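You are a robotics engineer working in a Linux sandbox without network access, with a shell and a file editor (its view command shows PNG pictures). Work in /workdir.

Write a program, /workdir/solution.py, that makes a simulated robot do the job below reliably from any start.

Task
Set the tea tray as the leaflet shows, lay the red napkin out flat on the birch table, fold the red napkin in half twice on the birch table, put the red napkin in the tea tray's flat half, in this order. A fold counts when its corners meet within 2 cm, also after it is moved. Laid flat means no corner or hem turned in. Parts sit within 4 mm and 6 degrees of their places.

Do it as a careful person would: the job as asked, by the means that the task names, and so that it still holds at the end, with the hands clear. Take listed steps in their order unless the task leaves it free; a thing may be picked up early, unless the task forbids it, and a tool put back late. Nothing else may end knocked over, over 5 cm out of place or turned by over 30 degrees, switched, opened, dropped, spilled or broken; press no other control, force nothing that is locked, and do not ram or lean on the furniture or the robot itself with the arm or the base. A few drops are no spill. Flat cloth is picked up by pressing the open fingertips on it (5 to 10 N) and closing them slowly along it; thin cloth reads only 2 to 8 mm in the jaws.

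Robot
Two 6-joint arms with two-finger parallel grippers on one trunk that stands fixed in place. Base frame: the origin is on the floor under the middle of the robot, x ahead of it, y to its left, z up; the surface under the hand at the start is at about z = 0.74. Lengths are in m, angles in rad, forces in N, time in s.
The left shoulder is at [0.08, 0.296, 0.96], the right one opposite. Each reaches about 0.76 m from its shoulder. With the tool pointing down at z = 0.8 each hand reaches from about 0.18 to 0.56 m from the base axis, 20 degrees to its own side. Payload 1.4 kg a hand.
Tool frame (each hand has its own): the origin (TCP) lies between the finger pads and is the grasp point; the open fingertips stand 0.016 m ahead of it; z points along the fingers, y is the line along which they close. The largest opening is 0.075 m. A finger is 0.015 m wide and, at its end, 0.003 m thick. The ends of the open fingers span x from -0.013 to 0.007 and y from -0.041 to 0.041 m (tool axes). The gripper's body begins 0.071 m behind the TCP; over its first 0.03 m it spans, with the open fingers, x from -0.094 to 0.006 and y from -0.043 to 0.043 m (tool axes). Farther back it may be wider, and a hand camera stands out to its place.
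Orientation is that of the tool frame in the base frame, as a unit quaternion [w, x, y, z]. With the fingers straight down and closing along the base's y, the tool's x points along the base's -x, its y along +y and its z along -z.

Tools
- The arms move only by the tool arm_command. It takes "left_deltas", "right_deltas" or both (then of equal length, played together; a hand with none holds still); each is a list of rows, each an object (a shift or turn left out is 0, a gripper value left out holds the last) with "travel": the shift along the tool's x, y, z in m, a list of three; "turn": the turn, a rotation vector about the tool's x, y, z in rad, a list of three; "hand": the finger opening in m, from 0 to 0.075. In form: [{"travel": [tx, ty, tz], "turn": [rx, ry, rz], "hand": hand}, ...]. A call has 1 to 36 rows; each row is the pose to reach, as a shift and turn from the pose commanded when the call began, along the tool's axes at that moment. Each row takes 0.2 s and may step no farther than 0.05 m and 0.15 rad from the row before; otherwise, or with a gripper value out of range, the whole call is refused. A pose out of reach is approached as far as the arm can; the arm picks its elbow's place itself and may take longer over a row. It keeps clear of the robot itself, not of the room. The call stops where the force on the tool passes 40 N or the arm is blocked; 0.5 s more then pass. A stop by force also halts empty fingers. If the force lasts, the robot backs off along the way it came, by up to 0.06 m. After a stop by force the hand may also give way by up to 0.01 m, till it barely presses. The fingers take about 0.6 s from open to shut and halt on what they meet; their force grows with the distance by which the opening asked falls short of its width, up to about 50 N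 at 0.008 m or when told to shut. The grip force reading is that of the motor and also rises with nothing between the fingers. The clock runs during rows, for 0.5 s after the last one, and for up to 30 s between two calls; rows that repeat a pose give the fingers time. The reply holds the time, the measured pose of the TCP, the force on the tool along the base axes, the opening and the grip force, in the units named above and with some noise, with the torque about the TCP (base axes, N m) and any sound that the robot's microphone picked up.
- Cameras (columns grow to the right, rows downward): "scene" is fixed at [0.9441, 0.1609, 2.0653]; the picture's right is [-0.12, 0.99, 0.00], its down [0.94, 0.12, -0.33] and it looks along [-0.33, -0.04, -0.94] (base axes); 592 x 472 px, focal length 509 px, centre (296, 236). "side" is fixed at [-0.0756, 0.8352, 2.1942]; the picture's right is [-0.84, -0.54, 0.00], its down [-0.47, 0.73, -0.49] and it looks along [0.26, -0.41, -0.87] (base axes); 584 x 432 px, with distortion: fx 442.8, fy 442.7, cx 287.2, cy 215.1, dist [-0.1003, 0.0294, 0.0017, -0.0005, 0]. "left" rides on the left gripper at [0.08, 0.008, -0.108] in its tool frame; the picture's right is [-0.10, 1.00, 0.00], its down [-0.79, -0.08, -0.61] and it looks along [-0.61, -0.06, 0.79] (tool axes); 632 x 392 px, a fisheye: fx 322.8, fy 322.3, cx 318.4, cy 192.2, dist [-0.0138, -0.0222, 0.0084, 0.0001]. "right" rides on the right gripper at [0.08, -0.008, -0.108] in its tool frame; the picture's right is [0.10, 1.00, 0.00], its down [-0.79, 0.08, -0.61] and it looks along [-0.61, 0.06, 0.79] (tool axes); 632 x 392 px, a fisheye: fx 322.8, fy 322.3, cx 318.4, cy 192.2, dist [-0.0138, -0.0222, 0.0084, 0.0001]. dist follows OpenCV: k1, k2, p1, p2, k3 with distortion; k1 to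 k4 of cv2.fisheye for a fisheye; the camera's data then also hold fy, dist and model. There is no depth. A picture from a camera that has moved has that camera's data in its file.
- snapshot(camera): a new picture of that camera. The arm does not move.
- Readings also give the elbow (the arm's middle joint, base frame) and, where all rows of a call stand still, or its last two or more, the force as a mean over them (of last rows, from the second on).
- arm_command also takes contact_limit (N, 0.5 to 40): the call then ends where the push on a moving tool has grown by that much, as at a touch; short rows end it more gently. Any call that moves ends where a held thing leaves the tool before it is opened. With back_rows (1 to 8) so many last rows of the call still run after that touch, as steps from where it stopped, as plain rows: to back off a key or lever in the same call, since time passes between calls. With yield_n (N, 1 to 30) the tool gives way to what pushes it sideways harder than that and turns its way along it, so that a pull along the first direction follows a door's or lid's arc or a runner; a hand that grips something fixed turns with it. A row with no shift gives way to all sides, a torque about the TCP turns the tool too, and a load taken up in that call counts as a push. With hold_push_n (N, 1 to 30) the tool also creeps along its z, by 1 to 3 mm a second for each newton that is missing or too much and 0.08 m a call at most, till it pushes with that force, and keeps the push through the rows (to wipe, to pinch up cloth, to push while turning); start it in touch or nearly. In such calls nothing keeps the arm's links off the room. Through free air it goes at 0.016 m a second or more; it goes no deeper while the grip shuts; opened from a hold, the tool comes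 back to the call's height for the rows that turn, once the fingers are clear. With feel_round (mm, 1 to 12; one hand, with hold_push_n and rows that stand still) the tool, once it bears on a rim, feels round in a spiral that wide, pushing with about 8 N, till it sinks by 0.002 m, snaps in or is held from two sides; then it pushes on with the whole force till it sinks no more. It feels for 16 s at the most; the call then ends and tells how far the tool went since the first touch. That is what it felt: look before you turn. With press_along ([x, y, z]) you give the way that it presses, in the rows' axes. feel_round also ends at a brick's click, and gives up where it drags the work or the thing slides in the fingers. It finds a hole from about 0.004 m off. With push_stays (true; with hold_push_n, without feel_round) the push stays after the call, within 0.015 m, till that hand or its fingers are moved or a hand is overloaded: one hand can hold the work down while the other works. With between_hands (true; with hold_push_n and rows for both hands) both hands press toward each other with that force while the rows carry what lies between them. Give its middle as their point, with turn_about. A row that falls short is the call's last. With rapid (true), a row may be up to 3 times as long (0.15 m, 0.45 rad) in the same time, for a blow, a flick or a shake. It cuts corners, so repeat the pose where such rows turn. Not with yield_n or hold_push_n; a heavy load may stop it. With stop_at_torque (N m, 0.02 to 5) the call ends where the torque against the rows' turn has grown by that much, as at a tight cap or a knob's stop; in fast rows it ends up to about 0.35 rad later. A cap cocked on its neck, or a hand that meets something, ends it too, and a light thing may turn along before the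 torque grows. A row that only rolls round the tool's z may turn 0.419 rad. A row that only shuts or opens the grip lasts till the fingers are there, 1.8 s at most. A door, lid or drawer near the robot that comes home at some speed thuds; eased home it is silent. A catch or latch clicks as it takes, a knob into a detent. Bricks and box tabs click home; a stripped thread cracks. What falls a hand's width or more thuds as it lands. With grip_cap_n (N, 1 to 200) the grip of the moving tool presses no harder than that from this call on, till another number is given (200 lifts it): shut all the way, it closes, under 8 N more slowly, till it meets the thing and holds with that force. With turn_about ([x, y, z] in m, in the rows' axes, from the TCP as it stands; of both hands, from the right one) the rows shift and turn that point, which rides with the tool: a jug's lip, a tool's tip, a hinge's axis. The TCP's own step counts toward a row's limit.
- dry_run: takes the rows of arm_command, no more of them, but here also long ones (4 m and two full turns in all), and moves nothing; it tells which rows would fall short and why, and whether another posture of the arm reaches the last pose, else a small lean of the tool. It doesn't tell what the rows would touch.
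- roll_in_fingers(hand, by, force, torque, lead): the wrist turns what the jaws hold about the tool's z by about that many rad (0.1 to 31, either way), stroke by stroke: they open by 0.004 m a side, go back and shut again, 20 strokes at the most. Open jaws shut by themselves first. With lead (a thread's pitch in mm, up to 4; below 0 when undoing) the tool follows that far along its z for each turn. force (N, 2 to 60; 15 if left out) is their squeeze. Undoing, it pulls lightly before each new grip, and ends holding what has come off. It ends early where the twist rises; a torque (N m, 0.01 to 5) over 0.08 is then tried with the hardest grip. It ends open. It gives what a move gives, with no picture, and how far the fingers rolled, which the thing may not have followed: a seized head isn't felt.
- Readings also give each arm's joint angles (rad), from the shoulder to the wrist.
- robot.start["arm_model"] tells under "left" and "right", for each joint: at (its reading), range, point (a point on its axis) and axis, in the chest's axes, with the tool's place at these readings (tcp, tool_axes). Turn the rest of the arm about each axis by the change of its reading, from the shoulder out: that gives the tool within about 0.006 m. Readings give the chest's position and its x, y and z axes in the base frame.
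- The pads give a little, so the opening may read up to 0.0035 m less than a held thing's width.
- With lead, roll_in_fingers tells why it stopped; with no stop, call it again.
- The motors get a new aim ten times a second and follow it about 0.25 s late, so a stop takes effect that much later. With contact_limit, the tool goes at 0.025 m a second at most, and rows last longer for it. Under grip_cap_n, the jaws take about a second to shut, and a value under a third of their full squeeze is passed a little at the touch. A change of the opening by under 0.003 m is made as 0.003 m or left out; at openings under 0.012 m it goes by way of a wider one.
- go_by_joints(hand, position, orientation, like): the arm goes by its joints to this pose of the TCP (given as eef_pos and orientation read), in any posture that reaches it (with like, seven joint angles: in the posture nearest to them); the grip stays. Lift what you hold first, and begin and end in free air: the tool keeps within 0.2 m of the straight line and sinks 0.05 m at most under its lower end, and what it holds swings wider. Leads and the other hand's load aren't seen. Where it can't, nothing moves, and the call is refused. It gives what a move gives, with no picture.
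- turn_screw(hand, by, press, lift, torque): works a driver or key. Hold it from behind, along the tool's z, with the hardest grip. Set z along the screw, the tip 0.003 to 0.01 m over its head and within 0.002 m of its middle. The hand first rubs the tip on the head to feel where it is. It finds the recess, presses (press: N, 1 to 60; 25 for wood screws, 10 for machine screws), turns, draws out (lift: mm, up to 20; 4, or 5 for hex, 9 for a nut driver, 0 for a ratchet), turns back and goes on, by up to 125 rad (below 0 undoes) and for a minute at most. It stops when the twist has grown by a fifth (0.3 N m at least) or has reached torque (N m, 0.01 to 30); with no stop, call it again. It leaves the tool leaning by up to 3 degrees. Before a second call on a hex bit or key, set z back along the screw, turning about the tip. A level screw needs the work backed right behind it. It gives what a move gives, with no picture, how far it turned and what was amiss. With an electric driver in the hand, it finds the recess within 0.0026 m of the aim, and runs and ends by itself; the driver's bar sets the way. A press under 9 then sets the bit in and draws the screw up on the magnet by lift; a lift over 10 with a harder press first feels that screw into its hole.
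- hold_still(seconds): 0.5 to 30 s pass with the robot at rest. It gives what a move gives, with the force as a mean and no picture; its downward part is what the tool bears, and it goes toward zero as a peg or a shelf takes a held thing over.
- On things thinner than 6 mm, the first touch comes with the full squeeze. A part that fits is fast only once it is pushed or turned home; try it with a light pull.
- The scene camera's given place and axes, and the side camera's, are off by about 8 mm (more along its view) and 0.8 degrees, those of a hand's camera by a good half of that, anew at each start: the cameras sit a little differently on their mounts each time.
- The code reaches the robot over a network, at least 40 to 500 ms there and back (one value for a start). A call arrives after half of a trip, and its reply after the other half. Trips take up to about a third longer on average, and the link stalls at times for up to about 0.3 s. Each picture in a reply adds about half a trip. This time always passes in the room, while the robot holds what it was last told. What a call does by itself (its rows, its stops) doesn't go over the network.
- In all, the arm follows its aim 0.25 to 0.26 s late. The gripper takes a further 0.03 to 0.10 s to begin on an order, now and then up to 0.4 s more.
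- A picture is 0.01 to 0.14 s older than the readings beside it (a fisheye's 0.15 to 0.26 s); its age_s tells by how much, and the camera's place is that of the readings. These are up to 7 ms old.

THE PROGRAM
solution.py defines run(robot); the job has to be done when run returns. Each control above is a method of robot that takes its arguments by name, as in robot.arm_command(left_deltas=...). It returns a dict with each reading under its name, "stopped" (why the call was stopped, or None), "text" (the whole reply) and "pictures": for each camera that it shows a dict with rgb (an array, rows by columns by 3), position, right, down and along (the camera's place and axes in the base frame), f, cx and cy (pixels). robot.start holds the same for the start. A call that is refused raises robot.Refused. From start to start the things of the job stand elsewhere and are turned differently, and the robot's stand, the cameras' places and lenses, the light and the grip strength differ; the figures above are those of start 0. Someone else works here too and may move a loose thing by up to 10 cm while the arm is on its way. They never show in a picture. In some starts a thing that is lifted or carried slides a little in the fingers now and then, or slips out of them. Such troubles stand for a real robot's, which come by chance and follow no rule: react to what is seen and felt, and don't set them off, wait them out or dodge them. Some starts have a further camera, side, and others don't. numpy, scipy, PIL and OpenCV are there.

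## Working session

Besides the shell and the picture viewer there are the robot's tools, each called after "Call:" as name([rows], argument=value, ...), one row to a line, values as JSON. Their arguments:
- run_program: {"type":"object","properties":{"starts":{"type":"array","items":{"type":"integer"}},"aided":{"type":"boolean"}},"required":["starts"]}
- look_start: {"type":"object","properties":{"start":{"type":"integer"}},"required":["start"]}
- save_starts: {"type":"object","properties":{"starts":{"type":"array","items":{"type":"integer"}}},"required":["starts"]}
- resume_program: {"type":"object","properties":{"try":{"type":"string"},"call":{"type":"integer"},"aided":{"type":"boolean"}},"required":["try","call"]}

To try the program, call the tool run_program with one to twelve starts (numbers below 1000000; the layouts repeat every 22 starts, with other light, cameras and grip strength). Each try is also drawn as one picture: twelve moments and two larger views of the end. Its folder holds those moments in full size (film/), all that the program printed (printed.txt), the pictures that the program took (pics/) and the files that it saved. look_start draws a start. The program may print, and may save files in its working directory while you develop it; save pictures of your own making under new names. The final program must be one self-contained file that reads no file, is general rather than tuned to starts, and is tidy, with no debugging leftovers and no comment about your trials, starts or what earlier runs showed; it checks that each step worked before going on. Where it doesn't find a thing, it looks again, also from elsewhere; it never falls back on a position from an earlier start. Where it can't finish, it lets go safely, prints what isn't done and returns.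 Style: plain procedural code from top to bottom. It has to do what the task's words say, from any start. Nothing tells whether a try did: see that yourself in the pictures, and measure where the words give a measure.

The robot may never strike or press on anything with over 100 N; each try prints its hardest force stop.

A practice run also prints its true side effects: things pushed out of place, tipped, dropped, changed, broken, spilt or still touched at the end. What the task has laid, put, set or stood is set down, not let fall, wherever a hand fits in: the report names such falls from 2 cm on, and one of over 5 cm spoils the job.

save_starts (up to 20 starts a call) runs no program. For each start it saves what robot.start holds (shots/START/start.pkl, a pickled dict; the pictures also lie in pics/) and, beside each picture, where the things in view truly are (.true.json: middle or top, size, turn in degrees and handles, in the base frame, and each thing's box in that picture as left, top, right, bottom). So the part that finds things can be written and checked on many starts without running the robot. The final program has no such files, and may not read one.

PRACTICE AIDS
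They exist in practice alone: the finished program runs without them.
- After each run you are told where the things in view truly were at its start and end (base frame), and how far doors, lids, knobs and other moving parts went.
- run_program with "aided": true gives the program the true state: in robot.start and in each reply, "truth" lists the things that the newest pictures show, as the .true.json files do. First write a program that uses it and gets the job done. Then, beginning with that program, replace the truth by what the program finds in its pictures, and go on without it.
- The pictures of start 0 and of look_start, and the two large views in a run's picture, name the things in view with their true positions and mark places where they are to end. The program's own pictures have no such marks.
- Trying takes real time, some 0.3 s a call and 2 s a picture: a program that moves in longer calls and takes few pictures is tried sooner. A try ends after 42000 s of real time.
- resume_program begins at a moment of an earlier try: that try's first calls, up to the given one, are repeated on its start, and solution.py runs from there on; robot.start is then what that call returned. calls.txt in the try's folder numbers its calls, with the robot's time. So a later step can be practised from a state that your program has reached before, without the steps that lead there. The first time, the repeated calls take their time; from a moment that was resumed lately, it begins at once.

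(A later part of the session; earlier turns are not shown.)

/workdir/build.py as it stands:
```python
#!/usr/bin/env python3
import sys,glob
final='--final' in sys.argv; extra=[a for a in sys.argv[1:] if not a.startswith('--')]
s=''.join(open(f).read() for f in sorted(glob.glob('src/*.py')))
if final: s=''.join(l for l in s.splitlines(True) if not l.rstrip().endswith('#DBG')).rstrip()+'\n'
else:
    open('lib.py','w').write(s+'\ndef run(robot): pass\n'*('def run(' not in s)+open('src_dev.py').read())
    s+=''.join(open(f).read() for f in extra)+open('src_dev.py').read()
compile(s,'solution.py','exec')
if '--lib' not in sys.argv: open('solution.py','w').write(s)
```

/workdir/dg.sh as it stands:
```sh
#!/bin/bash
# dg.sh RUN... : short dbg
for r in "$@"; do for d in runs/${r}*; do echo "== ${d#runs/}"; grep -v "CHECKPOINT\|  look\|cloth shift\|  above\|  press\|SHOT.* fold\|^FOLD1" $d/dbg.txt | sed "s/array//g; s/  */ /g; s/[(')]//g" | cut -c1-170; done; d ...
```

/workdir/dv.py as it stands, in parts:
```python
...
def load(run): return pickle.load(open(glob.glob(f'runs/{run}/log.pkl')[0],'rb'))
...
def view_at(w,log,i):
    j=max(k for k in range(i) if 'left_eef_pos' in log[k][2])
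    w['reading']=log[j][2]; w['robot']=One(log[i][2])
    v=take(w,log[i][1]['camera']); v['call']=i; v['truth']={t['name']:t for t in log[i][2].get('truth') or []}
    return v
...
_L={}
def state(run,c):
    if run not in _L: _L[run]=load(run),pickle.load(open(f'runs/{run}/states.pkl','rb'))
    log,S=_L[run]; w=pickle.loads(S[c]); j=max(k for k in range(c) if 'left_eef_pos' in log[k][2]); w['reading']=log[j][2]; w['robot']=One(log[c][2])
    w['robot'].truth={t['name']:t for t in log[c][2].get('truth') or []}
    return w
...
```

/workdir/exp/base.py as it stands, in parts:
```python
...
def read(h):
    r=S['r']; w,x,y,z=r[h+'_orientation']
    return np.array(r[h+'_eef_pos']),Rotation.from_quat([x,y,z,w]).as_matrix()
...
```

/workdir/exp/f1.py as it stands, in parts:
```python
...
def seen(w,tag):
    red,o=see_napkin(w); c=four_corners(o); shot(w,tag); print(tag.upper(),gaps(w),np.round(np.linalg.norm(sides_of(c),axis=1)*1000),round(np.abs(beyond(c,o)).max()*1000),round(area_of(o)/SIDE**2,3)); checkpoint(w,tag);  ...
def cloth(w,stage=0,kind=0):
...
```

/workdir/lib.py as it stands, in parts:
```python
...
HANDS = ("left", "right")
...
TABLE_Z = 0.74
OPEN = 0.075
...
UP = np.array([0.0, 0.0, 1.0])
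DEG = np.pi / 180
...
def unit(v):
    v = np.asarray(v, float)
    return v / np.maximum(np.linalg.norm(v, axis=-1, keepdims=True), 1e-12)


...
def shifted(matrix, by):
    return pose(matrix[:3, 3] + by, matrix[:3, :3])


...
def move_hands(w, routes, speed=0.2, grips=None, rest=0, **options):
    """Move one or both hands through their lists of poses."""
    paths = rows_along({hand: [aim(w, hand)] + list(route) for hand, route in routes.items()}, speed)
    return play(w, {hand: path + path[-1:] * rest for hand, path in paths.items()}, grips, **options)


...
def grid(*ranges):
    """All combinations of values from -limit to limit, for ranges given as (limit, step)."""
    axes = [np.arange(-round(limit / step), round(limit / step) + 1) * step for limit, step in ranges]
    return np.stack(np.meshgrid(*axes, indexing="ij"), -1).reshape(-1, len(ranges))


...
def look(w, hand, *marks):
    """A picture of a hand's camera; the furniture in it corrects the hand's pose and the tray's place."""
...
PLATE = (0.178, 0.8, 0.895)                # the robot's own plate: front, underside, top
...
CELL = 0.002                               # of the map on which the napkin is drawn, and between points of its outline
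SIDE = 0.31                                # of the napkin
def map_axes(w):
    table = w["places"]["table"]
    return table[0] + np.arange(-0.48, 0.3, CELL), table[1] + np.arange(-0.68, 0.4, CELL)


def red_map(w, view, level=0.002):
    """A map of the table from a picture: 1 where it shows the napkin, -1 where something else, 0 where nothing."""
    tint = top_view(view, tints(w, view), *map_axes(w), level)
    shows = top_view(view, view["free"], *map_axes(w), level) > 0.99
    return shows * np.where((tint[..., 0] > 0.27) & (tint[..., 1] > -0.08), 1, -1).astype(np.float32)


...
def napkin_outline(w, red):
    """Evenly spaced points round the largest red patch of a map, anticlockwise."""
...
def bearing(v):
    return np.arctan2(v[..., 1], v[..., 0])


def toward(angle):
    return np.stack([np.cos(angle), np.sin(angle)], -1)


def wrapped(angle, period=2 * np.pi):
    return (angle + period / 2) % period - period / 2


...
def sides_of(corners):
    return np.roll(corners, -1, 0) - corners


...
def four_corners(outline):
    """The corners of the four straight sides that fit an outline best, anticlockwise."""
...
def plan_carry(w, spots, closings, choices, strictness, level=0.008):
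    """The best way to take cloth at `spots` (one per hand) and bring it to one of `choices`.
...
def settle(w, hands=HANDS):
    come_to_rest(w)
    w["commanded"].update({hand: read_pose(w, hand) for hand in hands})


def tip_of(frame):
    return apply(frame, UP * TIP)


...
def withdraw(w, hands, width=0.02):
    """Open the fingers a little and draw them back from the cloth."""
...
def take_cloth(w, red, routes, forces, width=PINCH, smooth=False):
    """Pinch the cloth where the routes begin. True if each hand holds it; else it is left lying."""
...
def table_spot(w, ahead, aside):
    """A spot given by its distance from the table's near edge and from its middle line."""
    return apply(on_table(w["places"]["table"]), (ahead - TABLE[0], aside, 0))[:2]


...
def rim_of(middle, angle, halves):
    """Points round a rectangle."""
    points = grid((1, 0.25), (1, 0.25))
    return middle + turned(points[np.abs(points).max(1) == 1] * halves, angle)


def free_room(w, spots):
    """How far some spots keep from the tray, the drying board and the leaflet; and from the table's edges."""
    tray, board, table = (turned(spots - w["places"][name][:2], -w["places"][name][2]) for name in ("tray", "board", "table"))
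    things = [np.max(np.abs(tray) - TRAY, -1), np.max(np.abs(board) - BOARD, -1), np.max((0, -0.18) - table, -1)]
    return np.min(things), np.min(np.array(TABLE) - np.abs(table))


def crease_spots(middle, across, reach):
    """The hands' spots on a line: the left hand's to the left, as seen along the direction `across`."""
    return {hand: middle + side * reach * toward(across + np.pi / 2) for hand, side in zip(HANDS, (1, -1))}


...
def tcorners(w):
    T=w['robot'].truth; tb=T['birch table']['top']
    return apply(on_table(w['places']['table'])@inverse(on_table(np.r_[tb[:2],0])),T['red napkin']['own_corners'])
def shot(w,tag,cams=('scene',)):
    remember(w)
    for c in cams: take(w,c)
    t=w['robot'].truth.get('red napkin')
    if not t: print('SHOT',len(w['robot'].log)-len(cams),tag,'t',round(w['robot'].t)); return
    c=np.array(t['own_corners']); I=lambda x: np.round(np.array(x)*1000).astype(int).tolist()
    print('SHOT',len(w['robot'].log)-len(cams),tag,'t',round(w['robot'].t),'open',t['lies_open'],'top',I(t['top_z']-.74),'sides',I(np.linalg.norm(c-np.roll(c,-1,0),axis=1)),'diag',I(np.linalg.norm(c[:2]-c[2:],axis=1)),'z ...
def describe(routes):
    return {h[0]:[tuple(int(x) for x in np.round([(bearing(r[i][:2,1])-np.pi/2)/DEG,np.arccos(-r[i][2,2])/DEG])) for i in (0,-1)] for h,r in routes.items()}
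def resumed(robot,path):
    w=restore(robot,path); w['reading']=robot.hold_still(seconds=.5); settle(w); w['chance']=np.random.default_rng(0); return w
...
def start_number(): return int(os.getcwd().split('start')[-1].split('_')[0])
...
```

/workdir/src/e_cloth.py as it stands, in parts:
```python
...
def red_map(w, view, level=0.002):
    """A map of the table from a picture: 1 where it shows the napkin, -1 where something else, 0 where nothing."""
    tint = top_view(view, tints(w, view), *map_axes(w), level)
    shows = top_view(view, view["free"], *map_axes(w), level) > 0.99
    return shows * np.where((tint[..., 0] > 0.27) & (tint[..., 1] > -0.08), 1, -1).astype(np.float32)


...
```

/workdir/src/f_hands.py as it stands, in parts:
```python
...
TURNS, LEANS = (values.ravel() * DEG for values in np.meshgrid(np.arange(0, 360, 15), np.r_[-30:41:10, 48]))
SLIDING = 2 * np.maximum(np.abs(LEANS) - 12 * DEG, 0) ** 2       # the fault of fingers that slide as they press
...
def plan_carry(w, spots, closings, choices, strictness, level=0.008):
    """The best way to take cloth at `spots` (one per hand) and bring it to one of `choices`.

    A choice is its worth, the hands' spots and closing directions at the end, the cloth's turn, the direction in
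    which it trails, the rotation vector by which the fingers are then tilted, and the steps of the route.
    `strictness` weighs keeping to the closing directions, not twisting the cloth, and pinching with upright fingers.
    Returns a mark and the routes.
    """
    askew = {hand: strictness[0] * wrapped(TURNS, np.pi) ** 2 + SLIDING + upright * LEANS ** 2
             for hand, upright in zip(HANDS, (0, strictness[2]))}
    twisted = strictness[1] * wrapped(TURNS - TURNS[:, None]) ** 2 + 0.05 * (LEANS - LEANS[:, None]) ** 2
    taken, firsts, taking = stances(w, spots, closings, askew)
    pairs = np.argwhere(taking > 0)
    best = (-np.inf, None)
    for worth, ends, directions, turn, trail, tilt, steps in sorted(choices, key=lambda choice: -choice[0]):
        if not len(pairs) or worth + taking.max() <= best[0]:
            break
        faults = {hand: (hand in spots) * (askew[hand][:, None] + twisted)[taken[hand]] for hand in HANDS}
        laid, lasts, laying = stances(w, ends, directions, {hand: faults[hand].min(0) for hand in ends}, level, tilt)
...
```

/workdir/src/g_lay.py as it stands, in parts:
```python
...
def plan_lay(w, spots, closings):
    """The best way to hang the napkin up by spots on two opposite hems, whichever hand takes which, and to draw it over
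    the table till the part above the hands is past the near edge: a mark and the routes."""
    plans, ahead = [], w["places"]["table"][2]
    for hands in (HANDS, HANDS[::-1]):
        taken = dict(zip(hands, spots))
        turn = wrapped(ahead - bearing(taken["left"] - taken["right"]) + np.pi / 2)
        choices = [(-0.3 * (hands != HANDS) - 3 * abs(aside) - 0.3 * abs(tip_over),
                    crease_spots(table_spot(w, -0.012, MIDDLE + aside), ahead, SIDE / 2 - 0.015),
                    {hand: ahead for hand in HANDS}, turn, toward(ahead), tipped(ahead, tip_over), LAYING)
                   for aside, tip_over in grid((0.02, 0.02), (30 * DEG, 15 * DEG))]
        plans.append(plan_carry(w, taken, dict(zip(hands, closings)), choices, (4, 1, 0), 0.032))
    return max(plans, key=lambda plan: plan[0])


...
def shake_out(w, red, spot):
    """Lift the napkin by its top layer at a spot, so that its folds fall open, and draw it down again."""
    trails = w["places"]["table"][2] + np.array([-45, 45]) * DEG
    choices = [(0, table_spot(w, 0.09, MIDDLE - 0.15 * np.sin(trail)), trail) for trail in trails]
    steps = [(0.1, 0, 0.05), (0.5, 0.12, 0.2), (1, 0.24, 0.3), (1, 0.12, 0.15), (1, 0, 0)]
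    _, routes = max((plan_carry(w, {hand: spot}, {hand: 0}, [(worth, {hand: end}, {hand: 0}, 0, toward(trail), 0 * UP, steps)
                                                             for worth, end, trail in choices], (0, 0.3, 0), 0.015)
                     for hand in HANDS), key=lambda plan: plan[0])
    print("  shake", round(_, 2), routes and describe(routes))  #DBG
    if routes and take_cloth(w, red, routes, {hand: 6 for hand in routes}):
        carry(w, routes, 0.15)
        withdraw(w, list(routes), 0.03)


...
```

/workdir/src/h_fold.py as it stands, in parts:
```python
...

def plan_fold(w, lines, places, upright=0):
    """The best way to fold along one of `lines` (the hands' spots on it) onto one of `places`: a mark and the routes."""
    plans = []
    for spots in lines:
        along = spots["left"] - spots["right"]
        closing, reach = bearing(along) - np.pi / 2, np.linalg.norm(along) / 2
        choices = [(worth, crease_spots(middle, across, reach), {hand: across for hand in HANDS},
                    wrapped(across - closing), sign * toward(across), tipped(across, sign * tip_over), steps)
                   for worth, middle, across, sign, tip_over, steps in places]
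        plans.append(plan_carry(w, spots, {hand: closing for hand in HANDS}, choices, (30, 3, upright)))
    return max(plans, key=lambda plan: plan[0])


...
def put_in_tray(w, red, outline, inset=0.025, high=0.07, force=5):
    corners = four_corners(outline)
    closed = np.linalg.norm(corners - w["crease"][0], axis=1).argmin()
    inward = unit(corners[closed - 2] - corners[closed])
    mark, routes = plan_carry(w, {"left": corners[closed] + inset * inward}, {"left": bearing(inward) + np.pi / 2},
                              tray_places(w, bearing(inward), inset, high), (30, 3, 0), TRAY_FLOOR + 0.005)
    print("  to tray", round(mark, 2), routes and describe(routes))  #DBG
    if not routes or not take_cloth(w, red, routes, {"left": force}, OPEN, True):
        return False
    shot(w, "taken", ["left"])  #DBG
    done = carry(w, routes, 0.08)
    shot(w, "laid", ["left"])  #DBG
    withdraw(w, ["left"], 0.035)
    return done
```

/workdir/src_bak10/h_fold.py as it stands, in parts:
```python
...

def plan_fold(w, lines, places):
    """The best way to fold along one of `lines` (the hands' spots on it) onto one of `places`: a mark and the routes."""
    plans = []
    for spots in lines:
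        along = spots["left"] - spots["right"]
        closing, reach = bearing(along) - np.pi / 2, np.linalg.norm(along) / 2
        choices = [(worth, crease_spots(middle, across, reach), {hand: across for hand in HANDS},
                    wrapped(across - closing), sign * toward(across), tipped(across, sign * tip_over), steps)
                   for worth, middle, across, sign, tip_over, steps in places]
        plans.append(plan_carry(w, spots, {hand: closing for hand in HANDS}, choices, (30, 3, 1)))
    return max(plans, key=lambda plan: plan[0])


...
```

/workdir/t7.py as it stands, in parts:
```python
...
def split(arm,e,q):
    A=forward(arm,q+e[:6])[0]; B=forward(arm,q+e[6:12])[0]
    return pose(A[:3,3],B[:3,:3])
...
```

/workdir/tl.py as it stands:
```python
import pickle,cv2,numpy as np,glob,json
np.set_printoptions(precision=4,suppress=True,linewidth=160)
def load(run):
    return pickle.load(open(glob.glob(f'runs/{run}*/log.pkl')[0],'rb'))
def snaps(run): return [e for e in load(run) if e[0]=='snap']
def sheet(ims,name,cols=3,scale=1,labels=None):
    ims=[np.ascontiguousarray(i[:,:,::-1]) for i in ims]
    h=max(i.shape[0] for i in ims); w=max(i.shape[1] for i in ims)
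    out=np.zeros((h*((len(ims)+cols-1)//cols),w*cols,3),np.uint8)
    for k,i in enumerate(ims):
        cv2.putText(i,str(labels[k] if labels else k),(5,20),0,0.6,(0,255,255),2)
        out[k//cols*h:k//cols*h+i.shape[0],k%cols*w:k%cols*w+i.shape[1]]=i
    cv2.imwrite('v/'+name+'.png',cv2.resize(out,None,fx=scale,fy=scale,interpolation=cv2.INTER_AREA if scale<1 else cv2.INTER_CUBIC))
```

View /workdir/v/a.png

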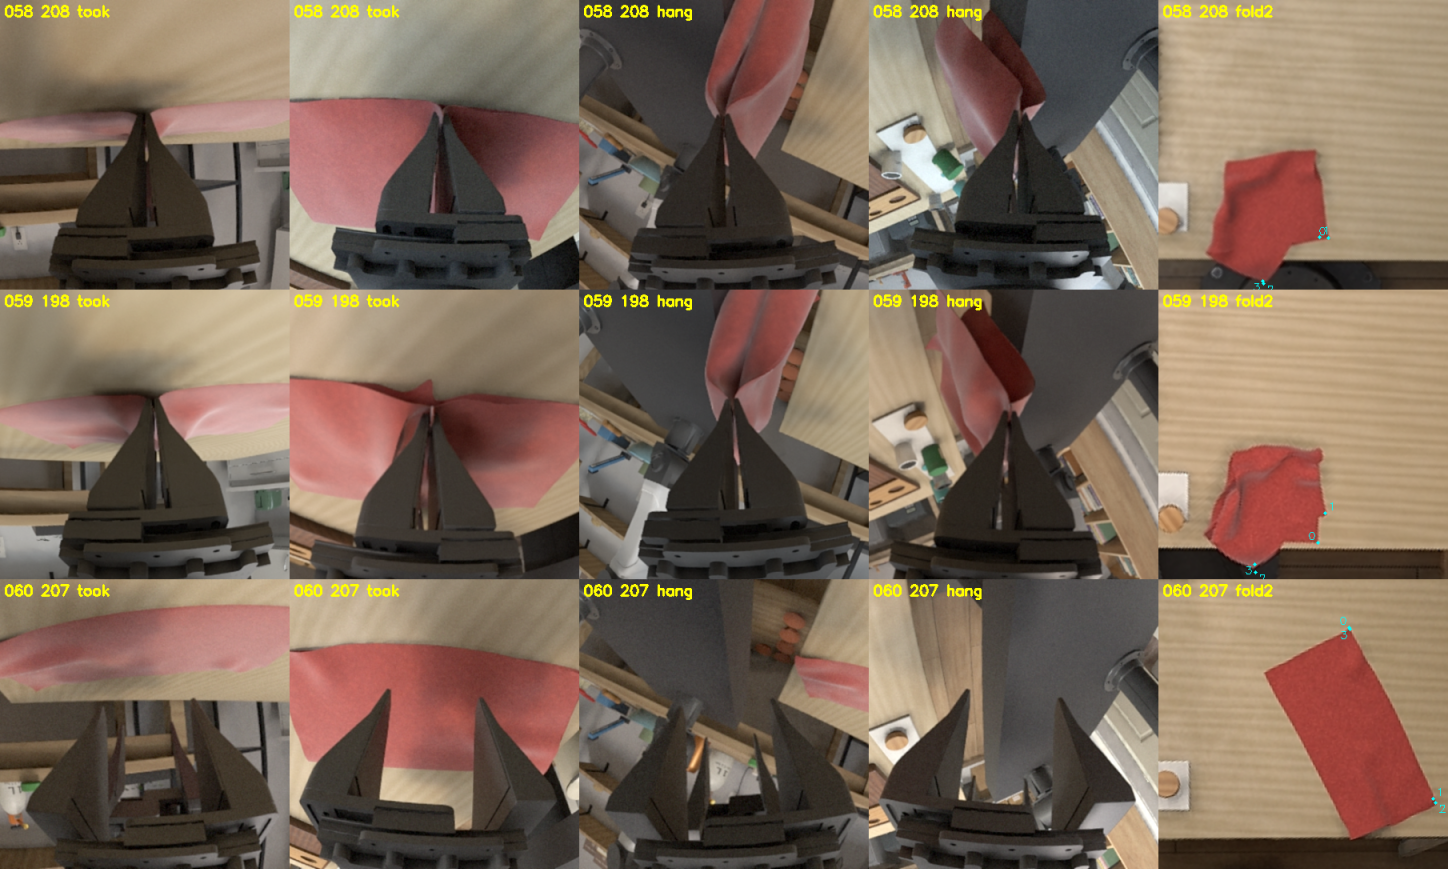

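```bash
cd /workdir
cat > exp/m2.py <<'E'
STATE={207:'054_start207',208:'054_start208',198:'054_start198',218:'054_start218',201:'054_start201'}
def z_places(w,reach):
    places=[]
    for ahead,aside,across in grid((.04,.02),(.06,.03),(15*DEG,15*DEG))+(.09,-.25,15*DEG):
        middle=table_spot(w,ahead,aside)
        things,edges=free_room(w,rim_of(middle+(SIDE/4-.014)*toward(across),across,(SIDE/4,SIDE/4)))
        back=min(ahead+.035+SIDE/4*np.sin(across),middle[0]-PLATE[0]-.03)/np.cos(across)
        if things>.015 and edges>.015:
            steps=[(0,0,.05),(.3,-.04,.2),(.7,0,.31),(1,back,.31),(1,back,.255),(1,-.125,.2),(1,-.15,.145),(1,-.09,.11),(1,-.03,.05),(1,0,0)]
            places.append((-across+2*aside-ahead-5*max(0,.04-things),crease_spots(middle,across,reach),{'left':across+np.pi/4,'right':across-np.pi/4},across,steps))
    return places
def plan_z(w,o,inset):
    c=four_corners(o); L=np.linalg.norm(sides_of(c),axis=1)
    i=min(np.argsort(L)[:2],key=lambda i:(c[i]+sides_of(c)[i]/2)[0])
    tips={'left':c[i],'right':c[(i+1)%4]}; across=bearing(tips['left']-tips['right'])-np.pi/2
    inward={'left':across-np.pi/4,'right':across+np.pi/4}
    spots={h:tips[h]+inset*toward(inward[h]) for h in HANDS}
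    reach=np.linalg.norm(spots['left']-spots['right'])/2
    choices=[(worth,ends,dirs,wrapped(a-across),-toward(a),0*UP,steps) for worth,ends,dirs,a,steps in z_places(w,reach)]
    return plan_carry(w,spots,{'left':across+np.pi/4,'right':across-np.pi/4},choices,(8,3,0),.004),tips
def corner_seen(w,view,near,outs):
    xs,ys=map_axes(w); i,j=np.nonzero(cv2.erode(np.uint8(red_map(w,view)>0),np.ones((2,2),np.uint8),anchor=(0,0)))
    p=np.c_[xs[i],ys[j]]+CELL/2-near; p=p[np.linalg.norm(p,axis=1)<.08]
    tip=p[np.argmax(p@outs.sum(0))]; p=p[np.linalg.norm(p-tip,axis=1)<.035]
    return near+(np.max(p@outs.T,0)+CELL/2)@outs
def zfold(w,red,o,inset,force):
    (mark,routes),tips=plan_z(w,o,inset); print('  fold',round(mark,2),routes and describe(routes))
    if not take_cloth(w,red,routes,{h:force for h in HANDS},OPEN,True): print('NOT TAKEN'); return
    shot(w,'took',HANDS)
    move_hands(w,{h:r[1:5] for h,r in routes.items()},.12,rest=2); shot(w,'hang',HANDS)
    move_hands(w,{h:r[5:8] for h,r in routes.items()},.08,rest=2); shot(w,'out',HANDS)
    move_hands(w,{h:r[8:10] for h,r in routes.items()},.06,rest=2); settle(w); shot(w,'back',HANDS)
    ends={h:r[-1] for h,r in routes.items()}
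    across=bearing(tip_of(ends['left'])-tip_of(ends['right']))-np.pi/2
    for h,side in zip(HANDS,(1,-1)):
        outs=toward(across+np.array([np.pi,side*np.pi/2])); near=tip_of(ends[h])[:2]+inset*unit(outs.sum(0))
        c=corner_seen(w,look(w,h),near,outs); print('  corner',h,np.round((c-near)*1000),'true',np.round((tcorners(w)[:,:2]-near)*1000).tolist() if side<0 else '')
        ends[h]=shifted(ends[h],np.r_[c-near,0])
    move_hands(w,{h:[shifted(e,.012*UP),e] for h,e in ends.items()},.04,rest=2); shot(w,'down',HANDS)
    withdraw(w,HANDS,.05); shot(w,'free',HANDS)
    seen(w,'fold2'); print('  at',np.round((tcorners(w)[:,:2]-c)@outs.T*1000).tolist())
def run(robot):
    w=resumed(robot,'/workdir/runs/%s/w_fold1.pkl'%STATE[start_number()])
    red,o=seen(w,'fold1')
    zfold(w,red,o,.02,5)
E
./build.py exp/f1.py exp/m2.py
cat > t59.py <<'E'
from dv import *
import dv,time
exec(open('exp/m2.py').read().split('def run(')[0])
for run,c in [('054_start198',145),('054_start201',146),('054_start207',155),('054_start208',170),('054_start218',186),('049_start176',449),('049_start179',458),('049_start182',499),('049_start185',679)]:
    w=state(run,c); v=view_at(w,dv._L[run][0],c); red=red_map(w,v); o=napkin_outline(w,red); t=time.time()
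    (m,r),tips=plan_z(w,o,.02); print(run,np.round(w['places']['table'][:2],2),np.round(list(tips.values()),2).tolist(),round(m,2),r and describe(r),r and np.round(tip_of(r['left'][-1])[:2],2),round(time.time()-t,1)); dv._L.clear()
E
python3 t59.py; grep -n "PLATE" src/*.py | head; sed -n '/^def plate_clearance/,/^def /p' src/*.py
```

```text
054_start198 [0.63 0.17] [[0.3, -0.09], [0.39, -0.22]] -0.19 {'l': [(6, 0), (-30, 0)], 'r': [(81, 40), (45, 40)]} [0.34 0.04] 0.3
054_start201 [0.63 0.11] [[0.24, -0.15], [0.28, -0.29]] -inf None None 0.0
054_start207 [0.64 0.17] [[0.23, -0.18], [0.29, -0.32]] -inf None None 0.0
054_start208 [0.64 0.21] [[0.29, -0.15], [0.37, -0.28]] -0.62 {'l': [(-13, 10), (-45, 10)], 'r': [(77, 40), (45, 40)]} [0.34 0.09] 0.3
054_start218 [0.67 0.12] [[0.25, -0.15], [0.34, -0.26]] -inf None None 0.8
049_start176 [0.63 0.16] [[0.31, -0.11], [0.4, -0.23]] -0.22 {'l': [(8, 0), (-30, 0)], 'r': [(83, 40), (45, 40)]} [0.34 0.01] 0.4
049_start179 [0.64 0.12] [[0.25, -0.14], [0.27, -0.28]] -inf None None 0.0
049_start182 [0.73 0.17] [[0.32, -0.09], [0.4, -0.23]] -0.07 {'l': [(-15, 20), (-45, 20)], 'r': [(75, 40), (45, 40)]} [0.38 0.04] 0.3
049_start185 [0.64 0.17] [[0.26, -0.21], [0.33, -0.34]] -inf None None 0.0
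src/d_parts.py:313:PLATE = (0.178, 0.8, 0.895)                # the robot's own plate: front, underside, top
src/d_parts.py:348:    return np.max([x - PLATE[0], PLATE[1] - z, z - PLATE[2]], 0).min(-1) - 0.005
src/h_fold.py:37:        behind = min(0.045 + SIDE / 4 * np.sin(across), table_spot(w, 0, aside - 0.24)[0] - PLATE[0] - 0.022)
def plate_clearance(points):
    x, _, z = np.moveaxis(points, -1, 0)
    return np.max([x - PLATE[0], PLATE[1] - z, z - PLATE[2]], 0).min(-1) - 0.005


def facing(frame, azimuth):
```

Call:
resume_program(try="054_start198", call=145, aided=true)

```text
start 198: the program ran to its end; ended at 340 s after 11 calls; force stops 0; side effects: none; picture: runs/061_start198/film.png
truly, at the start (base frame, m): wooden tea tray middle [0.516, 0.351, 0.751], turned -86.0 degrees; tea cup middle [0.338, 0.543, 0.784], turned 59.0 degrees; mint tea tin middle [0.294, 0.283, 0.778], turned -112.0 degrees; sugar pot middle [0.341, 0.213, 0.77], turned 107.0 degrees; tea infuser middle [0.315, 0.46, 0.775], turned -90.0 degrees; cup lid middle [0.315, 0.37, 0.763], turned -90.0 degrees; sugar pot lid middle [0.285, 0.121, 0.757], turned -139.0 degrees; red napkin middle [0.42, -0.223, 0.756], its own corners [[0.445, -0.117, 0.765], [0.452, -0.228, 0.741], [0.47, -0.364, 0.75], [0.321, -0.165, 0.741]], 35% lying open; birch table top [0.63, 0.17, 0.74], turned -90.0 degrees; tea tray's flat half top [0.522, 0.274, 0.745], turned -86.0 degrees; drying board middle [0.315, 0.34, 0.744], turned -90.0 degrees
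truly, at the end (base frame, m): wooden tea tray middle [0.516, 0.351, 0.751], turned -86.0 degrees; tea cup middle [0.338, 0.543, 0.784], turned 59.0 degrees; mint tea tin middle [0.294, 0.283, 0.778], turned -112.0 degrees; sugar pot middle [0.341, 0.213, 0.77], turned 107.0 degrees; tea infuser middle [0.315, 0.46, 0.775], turned -90.0 degrees; cup lid middle [0.315, 0.37, 0.763], turned -90.0 degrees; sugar pot lid middle [0.285, 0.121, 0.757], turned -139.0 degrees; red napkin middle [0.473, -0.066, 0.742], its own corners [[0.639, -0.023, 0.742], [0.4, -0.211, 0.748], [0.39, -0.219, 0.741], [0.64, -0.033, 0.741]], 51% lying open; birch table top [0.63, 0.17, 0.74], turned -90.0 degrees; tea tray's flat half top [0.522, 0.274, 0.745], turned -86.0 degrees; moisture meter middle [0.25, -0.617, 0.91], turned 90.0 degrees; drying board middle [0.315, 0.34, 0.744], turned -90.0 degrees
```

Call:
resume_program(try="054_start208", call=170, aided=true)

```text
start 208: the program ran to its end; ended at 346 s after 19 calls; force stops 0; side effects: none; picture: runs/062_start208/film.png
truly, at the start (base frame, m): wooden tea tray middle [0.51, 0.38, 0.751], turned -90.0 degrees; tea cup middle [0.261, 0.623, 0.781], turned 161.0 degrees; mint tea tin middle [0.265, 0.33, 0.776], turned 120.0 degrees; sugar pot middle [0.368, 0.233, 0.767], turned -83.0 degrees; tea infuser middle [0.371, 0.626, 0.772], turned -72.0 degrees; cup lid middle [0.267, 0.42, 0.761], turned 122.0 degrees; sugar pot lid middle [0.294, 0.174, 0.757], turned -114.0 degrees; red napkin middle [0.37, -0.21, 0.757], its own corners [[0.397, -0.118, 0.757], [0.402, -0.218, 0.741], [0.412, -0.364, 0.741], [0.248, -0.178, 0.741]], 37% lying open; birch table top [0.63, 0.22, 0.74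], turned -90.0 degrees; tea tray's flat half top [0.51, 0.304, 0.745], turned -90.0 degrees; drying board middle [0.315, 0.39, 0.744], turned -90.0 degrees
truly, at the end (base frame, m): wooden tea tray middle [0.51, 0.38, 0.751], turned -90.0 degrees; tea cup middle [0.261, 0.623, 0.781], turned 161.0 degrees; mint tea tin middle [0.265, 0.33, 0.776], turned 120.0 degrees; sugar pot middle [0.368, 0.233, 0.767], turned -83.0 degrees; tea infuser middle [0.371, 0.626, 0.772], turned -72.0 degrees; cup lid middle [0.267, 0.42, 0.761], turned 122.0 degrees; sugar pot lid middle [0.294, 0.174, 0.757], turned -114.0 degrees; red napkin middle [0.457, -0.133, 0.741], its own corners [[0.63, -0.11, 0.741], [0.368, -0.273, 0.742], [0.361, -0.276, 0.741], [0.627, -0.116, 0.741]], 53% lying open; birch table top [0.63, 0.22, 0.74], turned -90.0 degrees; tea tray's flat half top [0.51, 0.304, 0.745], turned -90.0 degrees; moisture meter middle [0.25, -0.567, 0.91], turned 90.0 degrees; seedling tray middle [0.52, -0.61, 0.934], turned 90.0 degrees
```

```bash
cd /workdir; ./dg.sh 061 062;  python3 t55.py 061,062 took,hang,back,down,free,fold2 6 .7
```

```text
== 061_start198
 fold -0.19 {l: [6, 0, -30, 0], r: [81, 40, 45, 40]}
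NOT TAKEN
== 062_start208
 fold -0.62 {l: [-13, 10, -45, 10], r: [77, 40, 45, 40]}
 !! 7 326.7 ["left hand out of reach, approached as far as the arm can: row 24 row 24: the arm cant take that pose from this posture; short by 0.018 m and 0.052 rad"]
 !! 8 327.7 ["left hand out of reach, approached as far as the arm can: row 2 row 2: the arm cant take that pose from this posture; short by 0.014 m and 0.0 rad"]
 !! 11 332.1 [right hand out of reach, approached as far as the arm can: row 2 row 2: the arm would meet the other arm; short by 0.035 m and 0.0 rad]
 !! 15 338.7 [right hand out of reach, approached as far as the arm can: row 3 row 3: the arm would meet the other arm; short by 0.028 m and 0.052 rad]
 !! 19 345.9 [right hand out of reach, approached as far as the arm can: row 3 row 3: the arm would meet the other arm; short by 0.038 m and 0.0 rad]
NOT TAKENTraceback (most recent call last):
  File "/workdir/t55.py", line 26, in <module>
    sheet(ims,'a',int(sys.argv[3]) if len(sys.argv)>3 else 4,float(sys.argv[4]) if len(sys.argv)>4 else 1,L)
    ~~~~~^^^^^^^^^^^^^^^^^^^^^^^^^^^^^^^^^^^^^^^^^^^^^^^^^^^^^^^^^^^^^^^^^^^^^^^^^^^^^^^^^^^^^^^^^^^^^^^^^^^
  File "/workdir/tl.py", line 8, in sheet
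    h=max(i.shape[0] for i in ims); w=max(i.shape[1] for i in ims)
ValueError: max() iterable argument is empty
```

View /workdir/v/a.png

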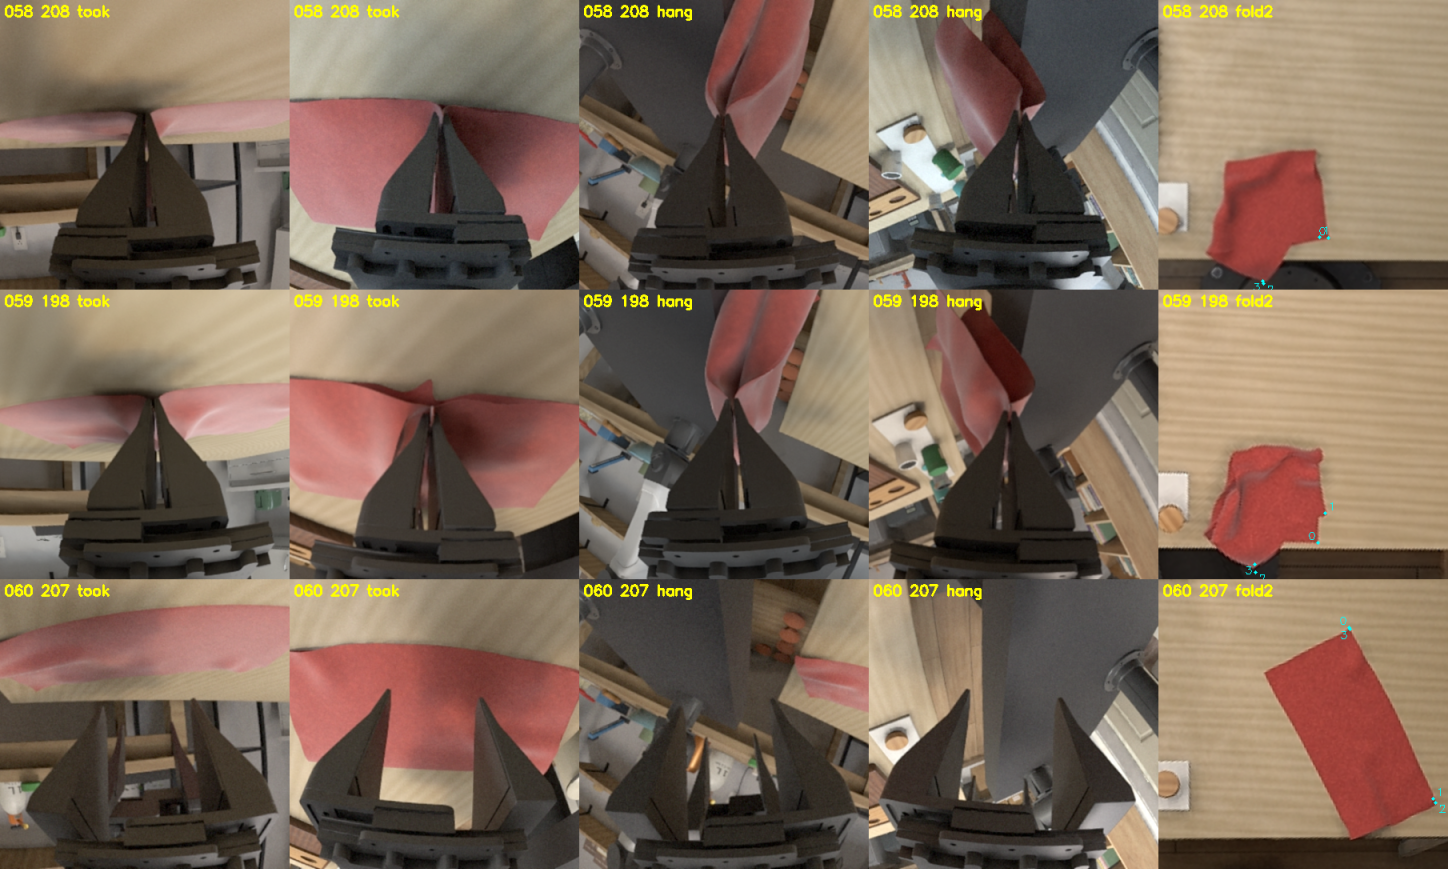

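```bash
cd /workdir && grep "look\|shift" runs/06[012]*/dbg.txt | cut -c1-200; sed -n '/^HAND_POINTS/,/^def /p' src/d_parts.py | head -20; python3 - <<'E'
from dv import *
import dv
ims=[]
for run in ('061_start198','060_start207'):
    log=load(run)
    for i,e in enumerate(log):
        if e[0]=='snapshot' and e[1]['camera']!='scene' and i<11: ims.append(e[2]['pictures'][e[1]['camera']]['rgb'])
sheet(ims[:4],'a',2,.9)
E
```

```text
runs/060_start207/dbg.txt:  look 10 [  0.     0.     0.56 116.  ] [-1.6 -3.9  6.4 16.3 -4.2 -1.6  0.   0.   0.   0.   0. ]
runs/060_start207/dbg.txt:  cloth shift left [-0. -2.] 0.84 0.52
runs/061_start198/dbg.txt:  look 10 [ 0.92 55.    0.6  47.  ] [ 0.4 -0.1  4.7 -0.9  3.5 -0.8  0.1  0.3  1.8  0.   0. ]
runs/061_start198/dbg.txt:  cloth shift left [ 2. -0.] 0.99 0.96
runs/061_start198/dbg.txt:  look 11 [  0.72 184.     0.73 156.  ] [ 3.  -0.5  1.   1.6  3.5 12.  -0.2  0.1  1.8  0.   0. ]
runs/061_start198/dbg.txt:  cloth shift right [-0.  2.] 0.92 0.55
HAND_POINTS = np.vstack([box_corners((0.102,), (-0.023, 0.023), (-0.104, -0.132)), (0.05, 0, -0.12),
                         box_corners((-0.094, 0.008), (-0.05, 0.05), (-0.062, -0.1)),
                         box_corners((0,), (-0.035, 0.035), (0, -0.03))])


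def clearance(w, points, but=()):
```

View /workdir/v/a.png

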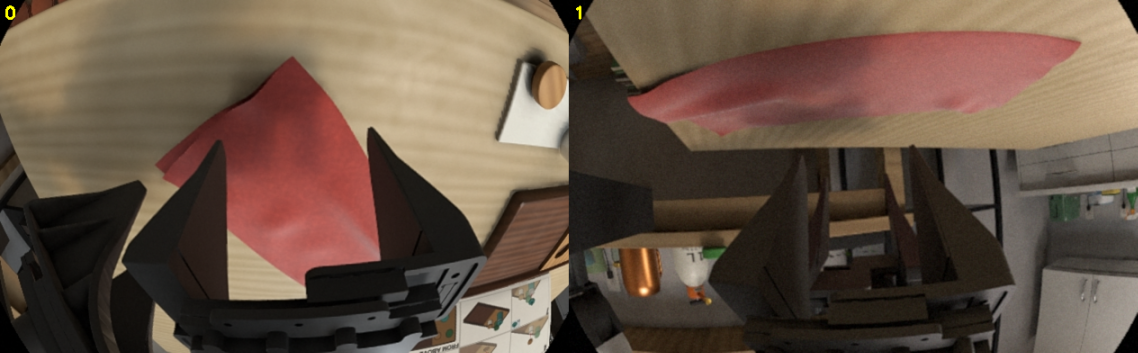

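View /workdir/runs/062_start208/film.png

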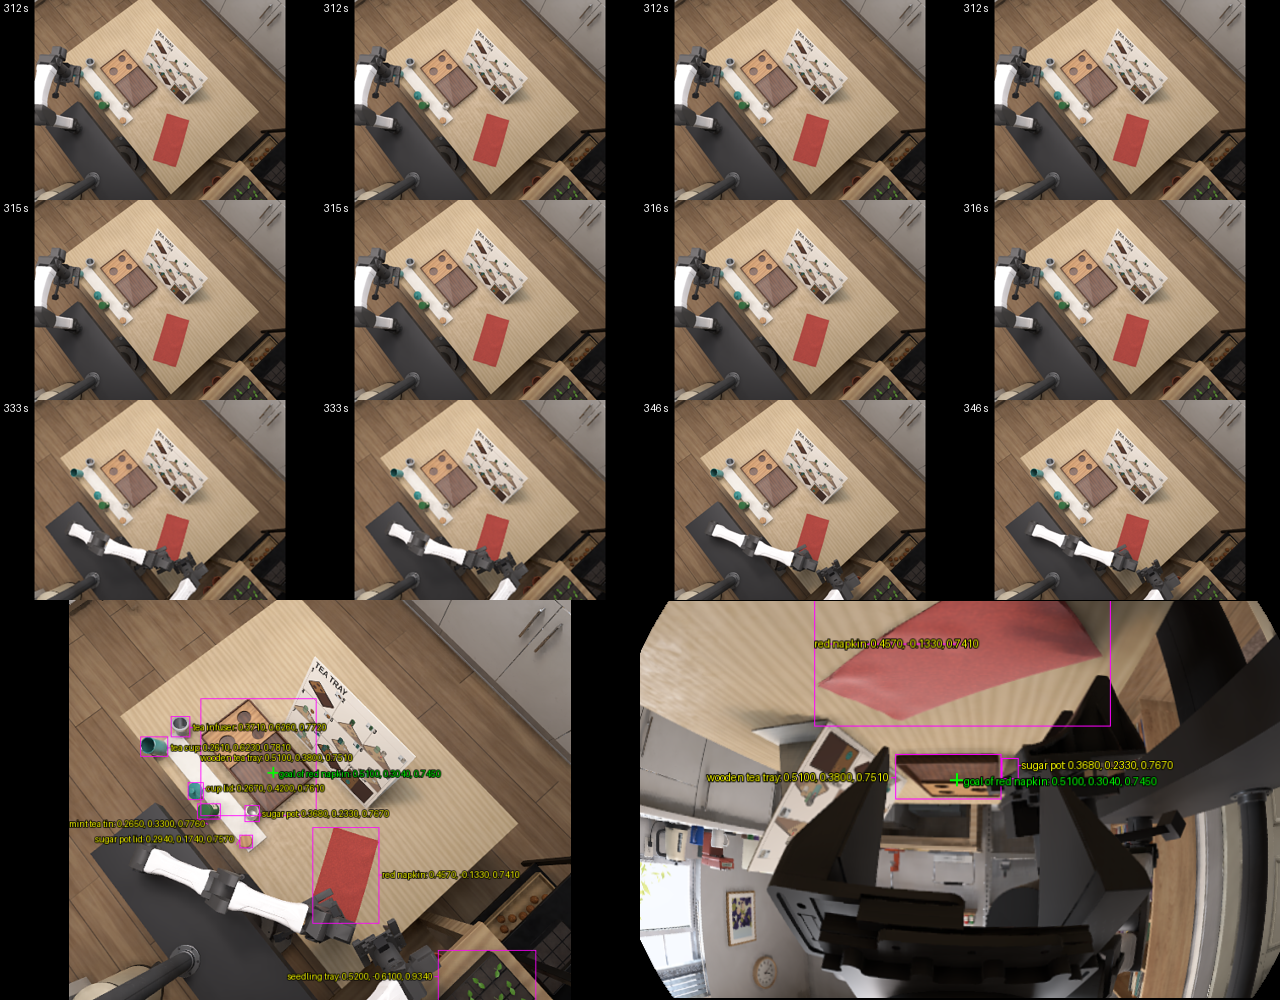

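```bash
cd /workdir && python3 - <<'E'
s=open('src/f_hands.py').read()
s=s.replace('''    askew = {hand: strictness[0] * wrapped(TURNS, np.pi) ** 2 + SLIDING + upright * LEANS ** 2
             for hand, upright in zip(HANDS, (0, strictness[2]))}
    twisted = strictness[1] *''','''    askew = {hand: weight * wrapped(TURNS, np.pi) ** 2 + SLIDING for hand, weight in zip(HANDS, strictness)}
    twisted = strictness[2] *''')
s=s.replace("`strictness` weighs keeping to the closing directions, not twisting the cloth, and pinching with upright fingers.","`strictness` weighs the left and the right hand's keeping to their closing directions, and not twisting the cloth.")
open('src/f_hands.py','w').write(s)
s=open('src/h_fold.py').read()
s=s.replace("def plan_fold(w, lines, places, upright=0):","def plan_fold(w, lines, places):").replace("(30, 3, upright)","(30, 30, 3)").replace("(30, 3, 0)","(30, 30, 3)")
open('src/h_fold.py','w').write(s)
s=open('src/g_lay.py').read()
s=s.replace("(4, 1, 0)","(4, 4, 1)").replace("(0, 0.3, 0)","(0, 0, 0.3)")
open('src/g_lay.py','w').write(s)
s=open('src/e_cloth.py').read()
s=s.replace('''    return shows * np.where(''','''    (xs, ys), (x, y, z) = map_axes(w), view["pose"][:3, 3]
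    shows &= np.hypot(xs[:, None] - x, ys - y) < 2.5 * (z - TABLE_Z)
    return shows * np.where(''')
open('src/e_cloth.py','w').write(s)
s=open('exp/m2.py').read()
s=s.replace("(8,3,0)","(.15,8,3)")
open('exp/m2.py','w').write(s)
E
./build.py exp/f1.py exp/m2.py; python3 t59.py
```

```text
054_start198 [0.63 0.17] [[0.3, -0.09], [0.39, -0.22]] 0.27 {'l': [(51, 20), (15, 10)], 'r': [(81, 20), (45, 30)]} [0.32 0.04] 0.3
054_start201 [0.63 0.11] [[0.24, -0.15], [0.28, -0.29]] 0.07 {'l': [(29, 20), (15, 20)], 'r': [(59, 20), (45, 20)]} [ 0.32 -0.02] 0.5
054_start207 [0.64 0.17] [[0.23, -0.18], [0.29, -0.32]] 0.15 {'l': [(38, 30), (15, 30)], 'r': [(68, 30), (45, 30)]} [0.32 0.04] 0.4
054_start208 [0.64 0.21] [[0.29, -0.15], [0.37, -0.28]] 0.31 {'l': [(47, 20), (15, 20)], 'r': [(77, 20), (45, 20)]} [0.31 0.09] 0.3
054_start218 [0.67 0.12] [[0.25, -0.15], [0.34, -0.26]] 0.24 {'l': [(39, 20), (0, 20)], 'r': [(84, 30), (45, 30)]} [ 0.32 -0.01] 0.3
049_start176 [0.63 0.16] [[0.31, -0.11], [0.4, -0.23]] 0.25 {'l': [(38, 20), (0, 20)], 'r': [(83, 30), (45, 30)]} [0.32 0.04] 0.3
049_start179 [0.64 0.12] [[0.25, -0.14], [0.27, -0.28]] -0.04 {'l': [(26, 20), (15, 20)], 'r': [(71, 30), (60, 30)]} [ 0.3  -0.01] 0.5
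049_start182 [0.73 0.17] [[0.32, -0.09], [0.4, -0.23]] 0.32 {'l': [(45, 20), (15, 0)], 'r': [(75, 20), (45, 30)]} [0.38 0.04] 0.2
049_start185 [0.64 0.17] [[0.26, -0.21], [0.33, -0.34]] 0.0 {'l': [(43, 30), (15, 30)], 'r': [(73, 20), (45, 20)]} [0.31 0.04] 0.4
```

Call:
resume_program(try="054_start198", call=145, aided=true)

```text
start 198: the program ran to its end; ended at 389 s after 37 calls; force stops 0; side effects: none; picture: runs/063_start198/film.png
truly, at the start (base frame, m): wooden tea tray middle [0.516, 0.351, 0.751], turned -86.0 degrees; tea cup middle [0.338, 0.543, 0.784], turned 59.0 degrees; mint tea tin middle [0.294, 0.283, 0.778], turned -112.0 degrees; sugar pot middle [0.341, 0.213, 0.77], turned 107.0 degrees; tea infuser middle [0.315, 0.46, 0.775], turned -90.0 degrees; cup lid middle [0.315, 0.37, 0.763], turned -90.0 degrees; sugar pot lid middle [0.285, 0.121, 0.757], turned -139.0 degrees; red napkin middle [0.42, -0.223, 0.756], its own corners [[0.445, -0.117, 0.765], [0.452, -0.228, 0.741], [0.47, -0.364, 0.75], [0.321, -0.165, 0.741]], 35% lying open; birch table top [0.63, 0.17, 0.74], turned -90.0 degrees; tea tray's flat half top [0.522, 0.274, 0.745], turned -86.0 degrees; drying board middle [0.315, 0.34, 0.744], turned -90.0 degrees
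truly, at the end (base frame, m): wooden tea tray middle [0.516, 0.351, 0.751], turned -86.0 degrees; tea cup middle [0.338, 0.543, 0.784], turned 59.0 degrees; mint tea tin middle [0.294, 0.283, 0.778], turned -112.0 degrees; sugar pot middle [0.341, 0.213, 0.77], turned 107.0 degrees; tea infuser middle [0.315, 0.46, 0.775], turned -90.0 degrees; cup lid middle [0.315, 0.37, 0.763], turned -90.0 degrees; sugar pot lid middle [0.285, 0.121, 0.757], turned -139.0 degrees; red napkin middle [0.458, -0.062, 0.742], its own corners [[0.624, -0.021, 0.742], [0.365, -0.184, 0.747], [0.376, -0.202, 0.741], [0.625, -0.032, 0.741]], 49% lying open; birch table top [0.63, 0.17, 0.74], turned -90.0 degrees; tea tray's flat half top [0.522, 0.274, 0.745], turned -86.0 degrees; moisture meter middle [0.25, -0.617, 0.91], turned 90.0 degrees; drying board middle [0.315, 0.34, 0.744], turned -90.0 degrees
```

Call:
resume_program(try="054_start208", call=170, aided=true)

```text
start 208: the program ran to its end; ended at 368 s after 35 calls; force stops 0; side effects: none; picture: runs/064_start208/film.png
truly, at the start (base frame, m): wooden tea tray middle [0.51, 0.38, 0.751], turned -90.0 degrees; tea cup middle [0.261, 0.623, 0.781], turned 161.0 degrees; mint tea tin middle [0.265, 0.33, 0.776], turned 120.0 degrees; sugar pot middle [0.368, 0.233, 0.767], turned -83.0 degrees; tea infuser middle [0.371, 0.626, 0.772], turned -72.0 degrees; cup lid middle [0.267, 0.42, 0.761], turned 122.0 degrees; sugar pot lid middle [0.294, 0.174, 0.757], turned -114.0 degrees; red napkin middle [0.37, -0.21, 0.757], its own corners [[0.397, -0.118, 0.757], [0.402, -0.218, 0.741], [0.412, -0.364, 0.741], [0.248, -0.178, 0.741]], 37% lying open; birch table top [0.63, 0.22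, 0.74], turned -90.0 degrees; tea tray's flat half top [0.51, 0.304, 0.745], turned -90.0 degrees; drying board middle [0.315, 0.39, 0.744], turned -90.0 degrees
truly, at the end (base frame, m): wooden tea tray middle [0.51, 0.38, 0.751], turned -90.0 degrees; tea cup middle [0.261, 0.623, 0.781], turned 161.0 degrees; mint tea tin middle [0.265, 0.33, 0.776], turned 120.0 degrees; sugar pot middle [0.368, 0.233, 0.767], turned -83.0 degrees; tea infuser middle [0.371, 0.626, 0.772], turned -72.0 degrees; cup lid middle [0.267, 0.42, 0.761], turned 122.0 degrees; sugar pot lid middle [0.294, 0.174, 0.757], turned -114.0 degrees; red napkin middle [0.438, -0.133, 0.741], its own corners [[0.609, -0.114, 0.741], [0.342, -0.272, 0.742], [0.341, -0.274, 0.741], [0.609, -0.117, 0.741]], 51% lying open; birch table top [0.63, 0.22, 0.74], turned -90.0 degrees; tea tray's flat half top [0.51, 0.304, 0.745], turned -90.0 degrees; moisture meter middle [0.25, -0.567, 0.91], turned 90.0 degrees; seedling tray middle [0.52, -0.61, 0.934], turned 90.0 degrees
```

```bash
cd /workdir; ./dg.sh 063 064;  python3 t55.py 063,064 took,hang,back,down,free,fold2 6 .7
```

```text
== 063_start198
 fold 0.28 {l: [51, 20, 15, 10], r: [81, 20, 45, 30]}
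 pinch {l: 0.0037, [ 1.7, -5.8, 5.3], r: 0.0, [ 3.2, -0.6, 0.4]}
NOT TAKEN
== 064_start208
 fold 0.31 {l: [47, 20, 15, 20], r: [77, 20, 45, 20]}
 pinch {l: 0.0049, [ 1.1, -4.1, -3.4], r: 0.0, [ 1.7, -1.7, -2.6]}
NOT TAKENTraceback (most recent call last):
  File "/workdir/t55.py", line 26, in <module>
    sheet(ims,'a',int(sys.argv[3]) if len(sys.argv)>3 else 4,float(sys.argv[4]) if len(sys.argv)>4 else 1,L)
    ~~~~~^^^^^^^^^^^^^^^^^^^^^^^^^^^^^^^^^^^^^^^^^^^^^^^^^^^^^^^^^^^^^^^^^^^^^^^^^^^^^^^^^^^^^^^^^^^^^^^^^^^
  File "/workdir/tl.py", line 8, in sheet
    h=max(i.shape[0] for i in ims); w=max(i.shape[1] for i in ims)
ValueError: max() iterable argument is empty
```

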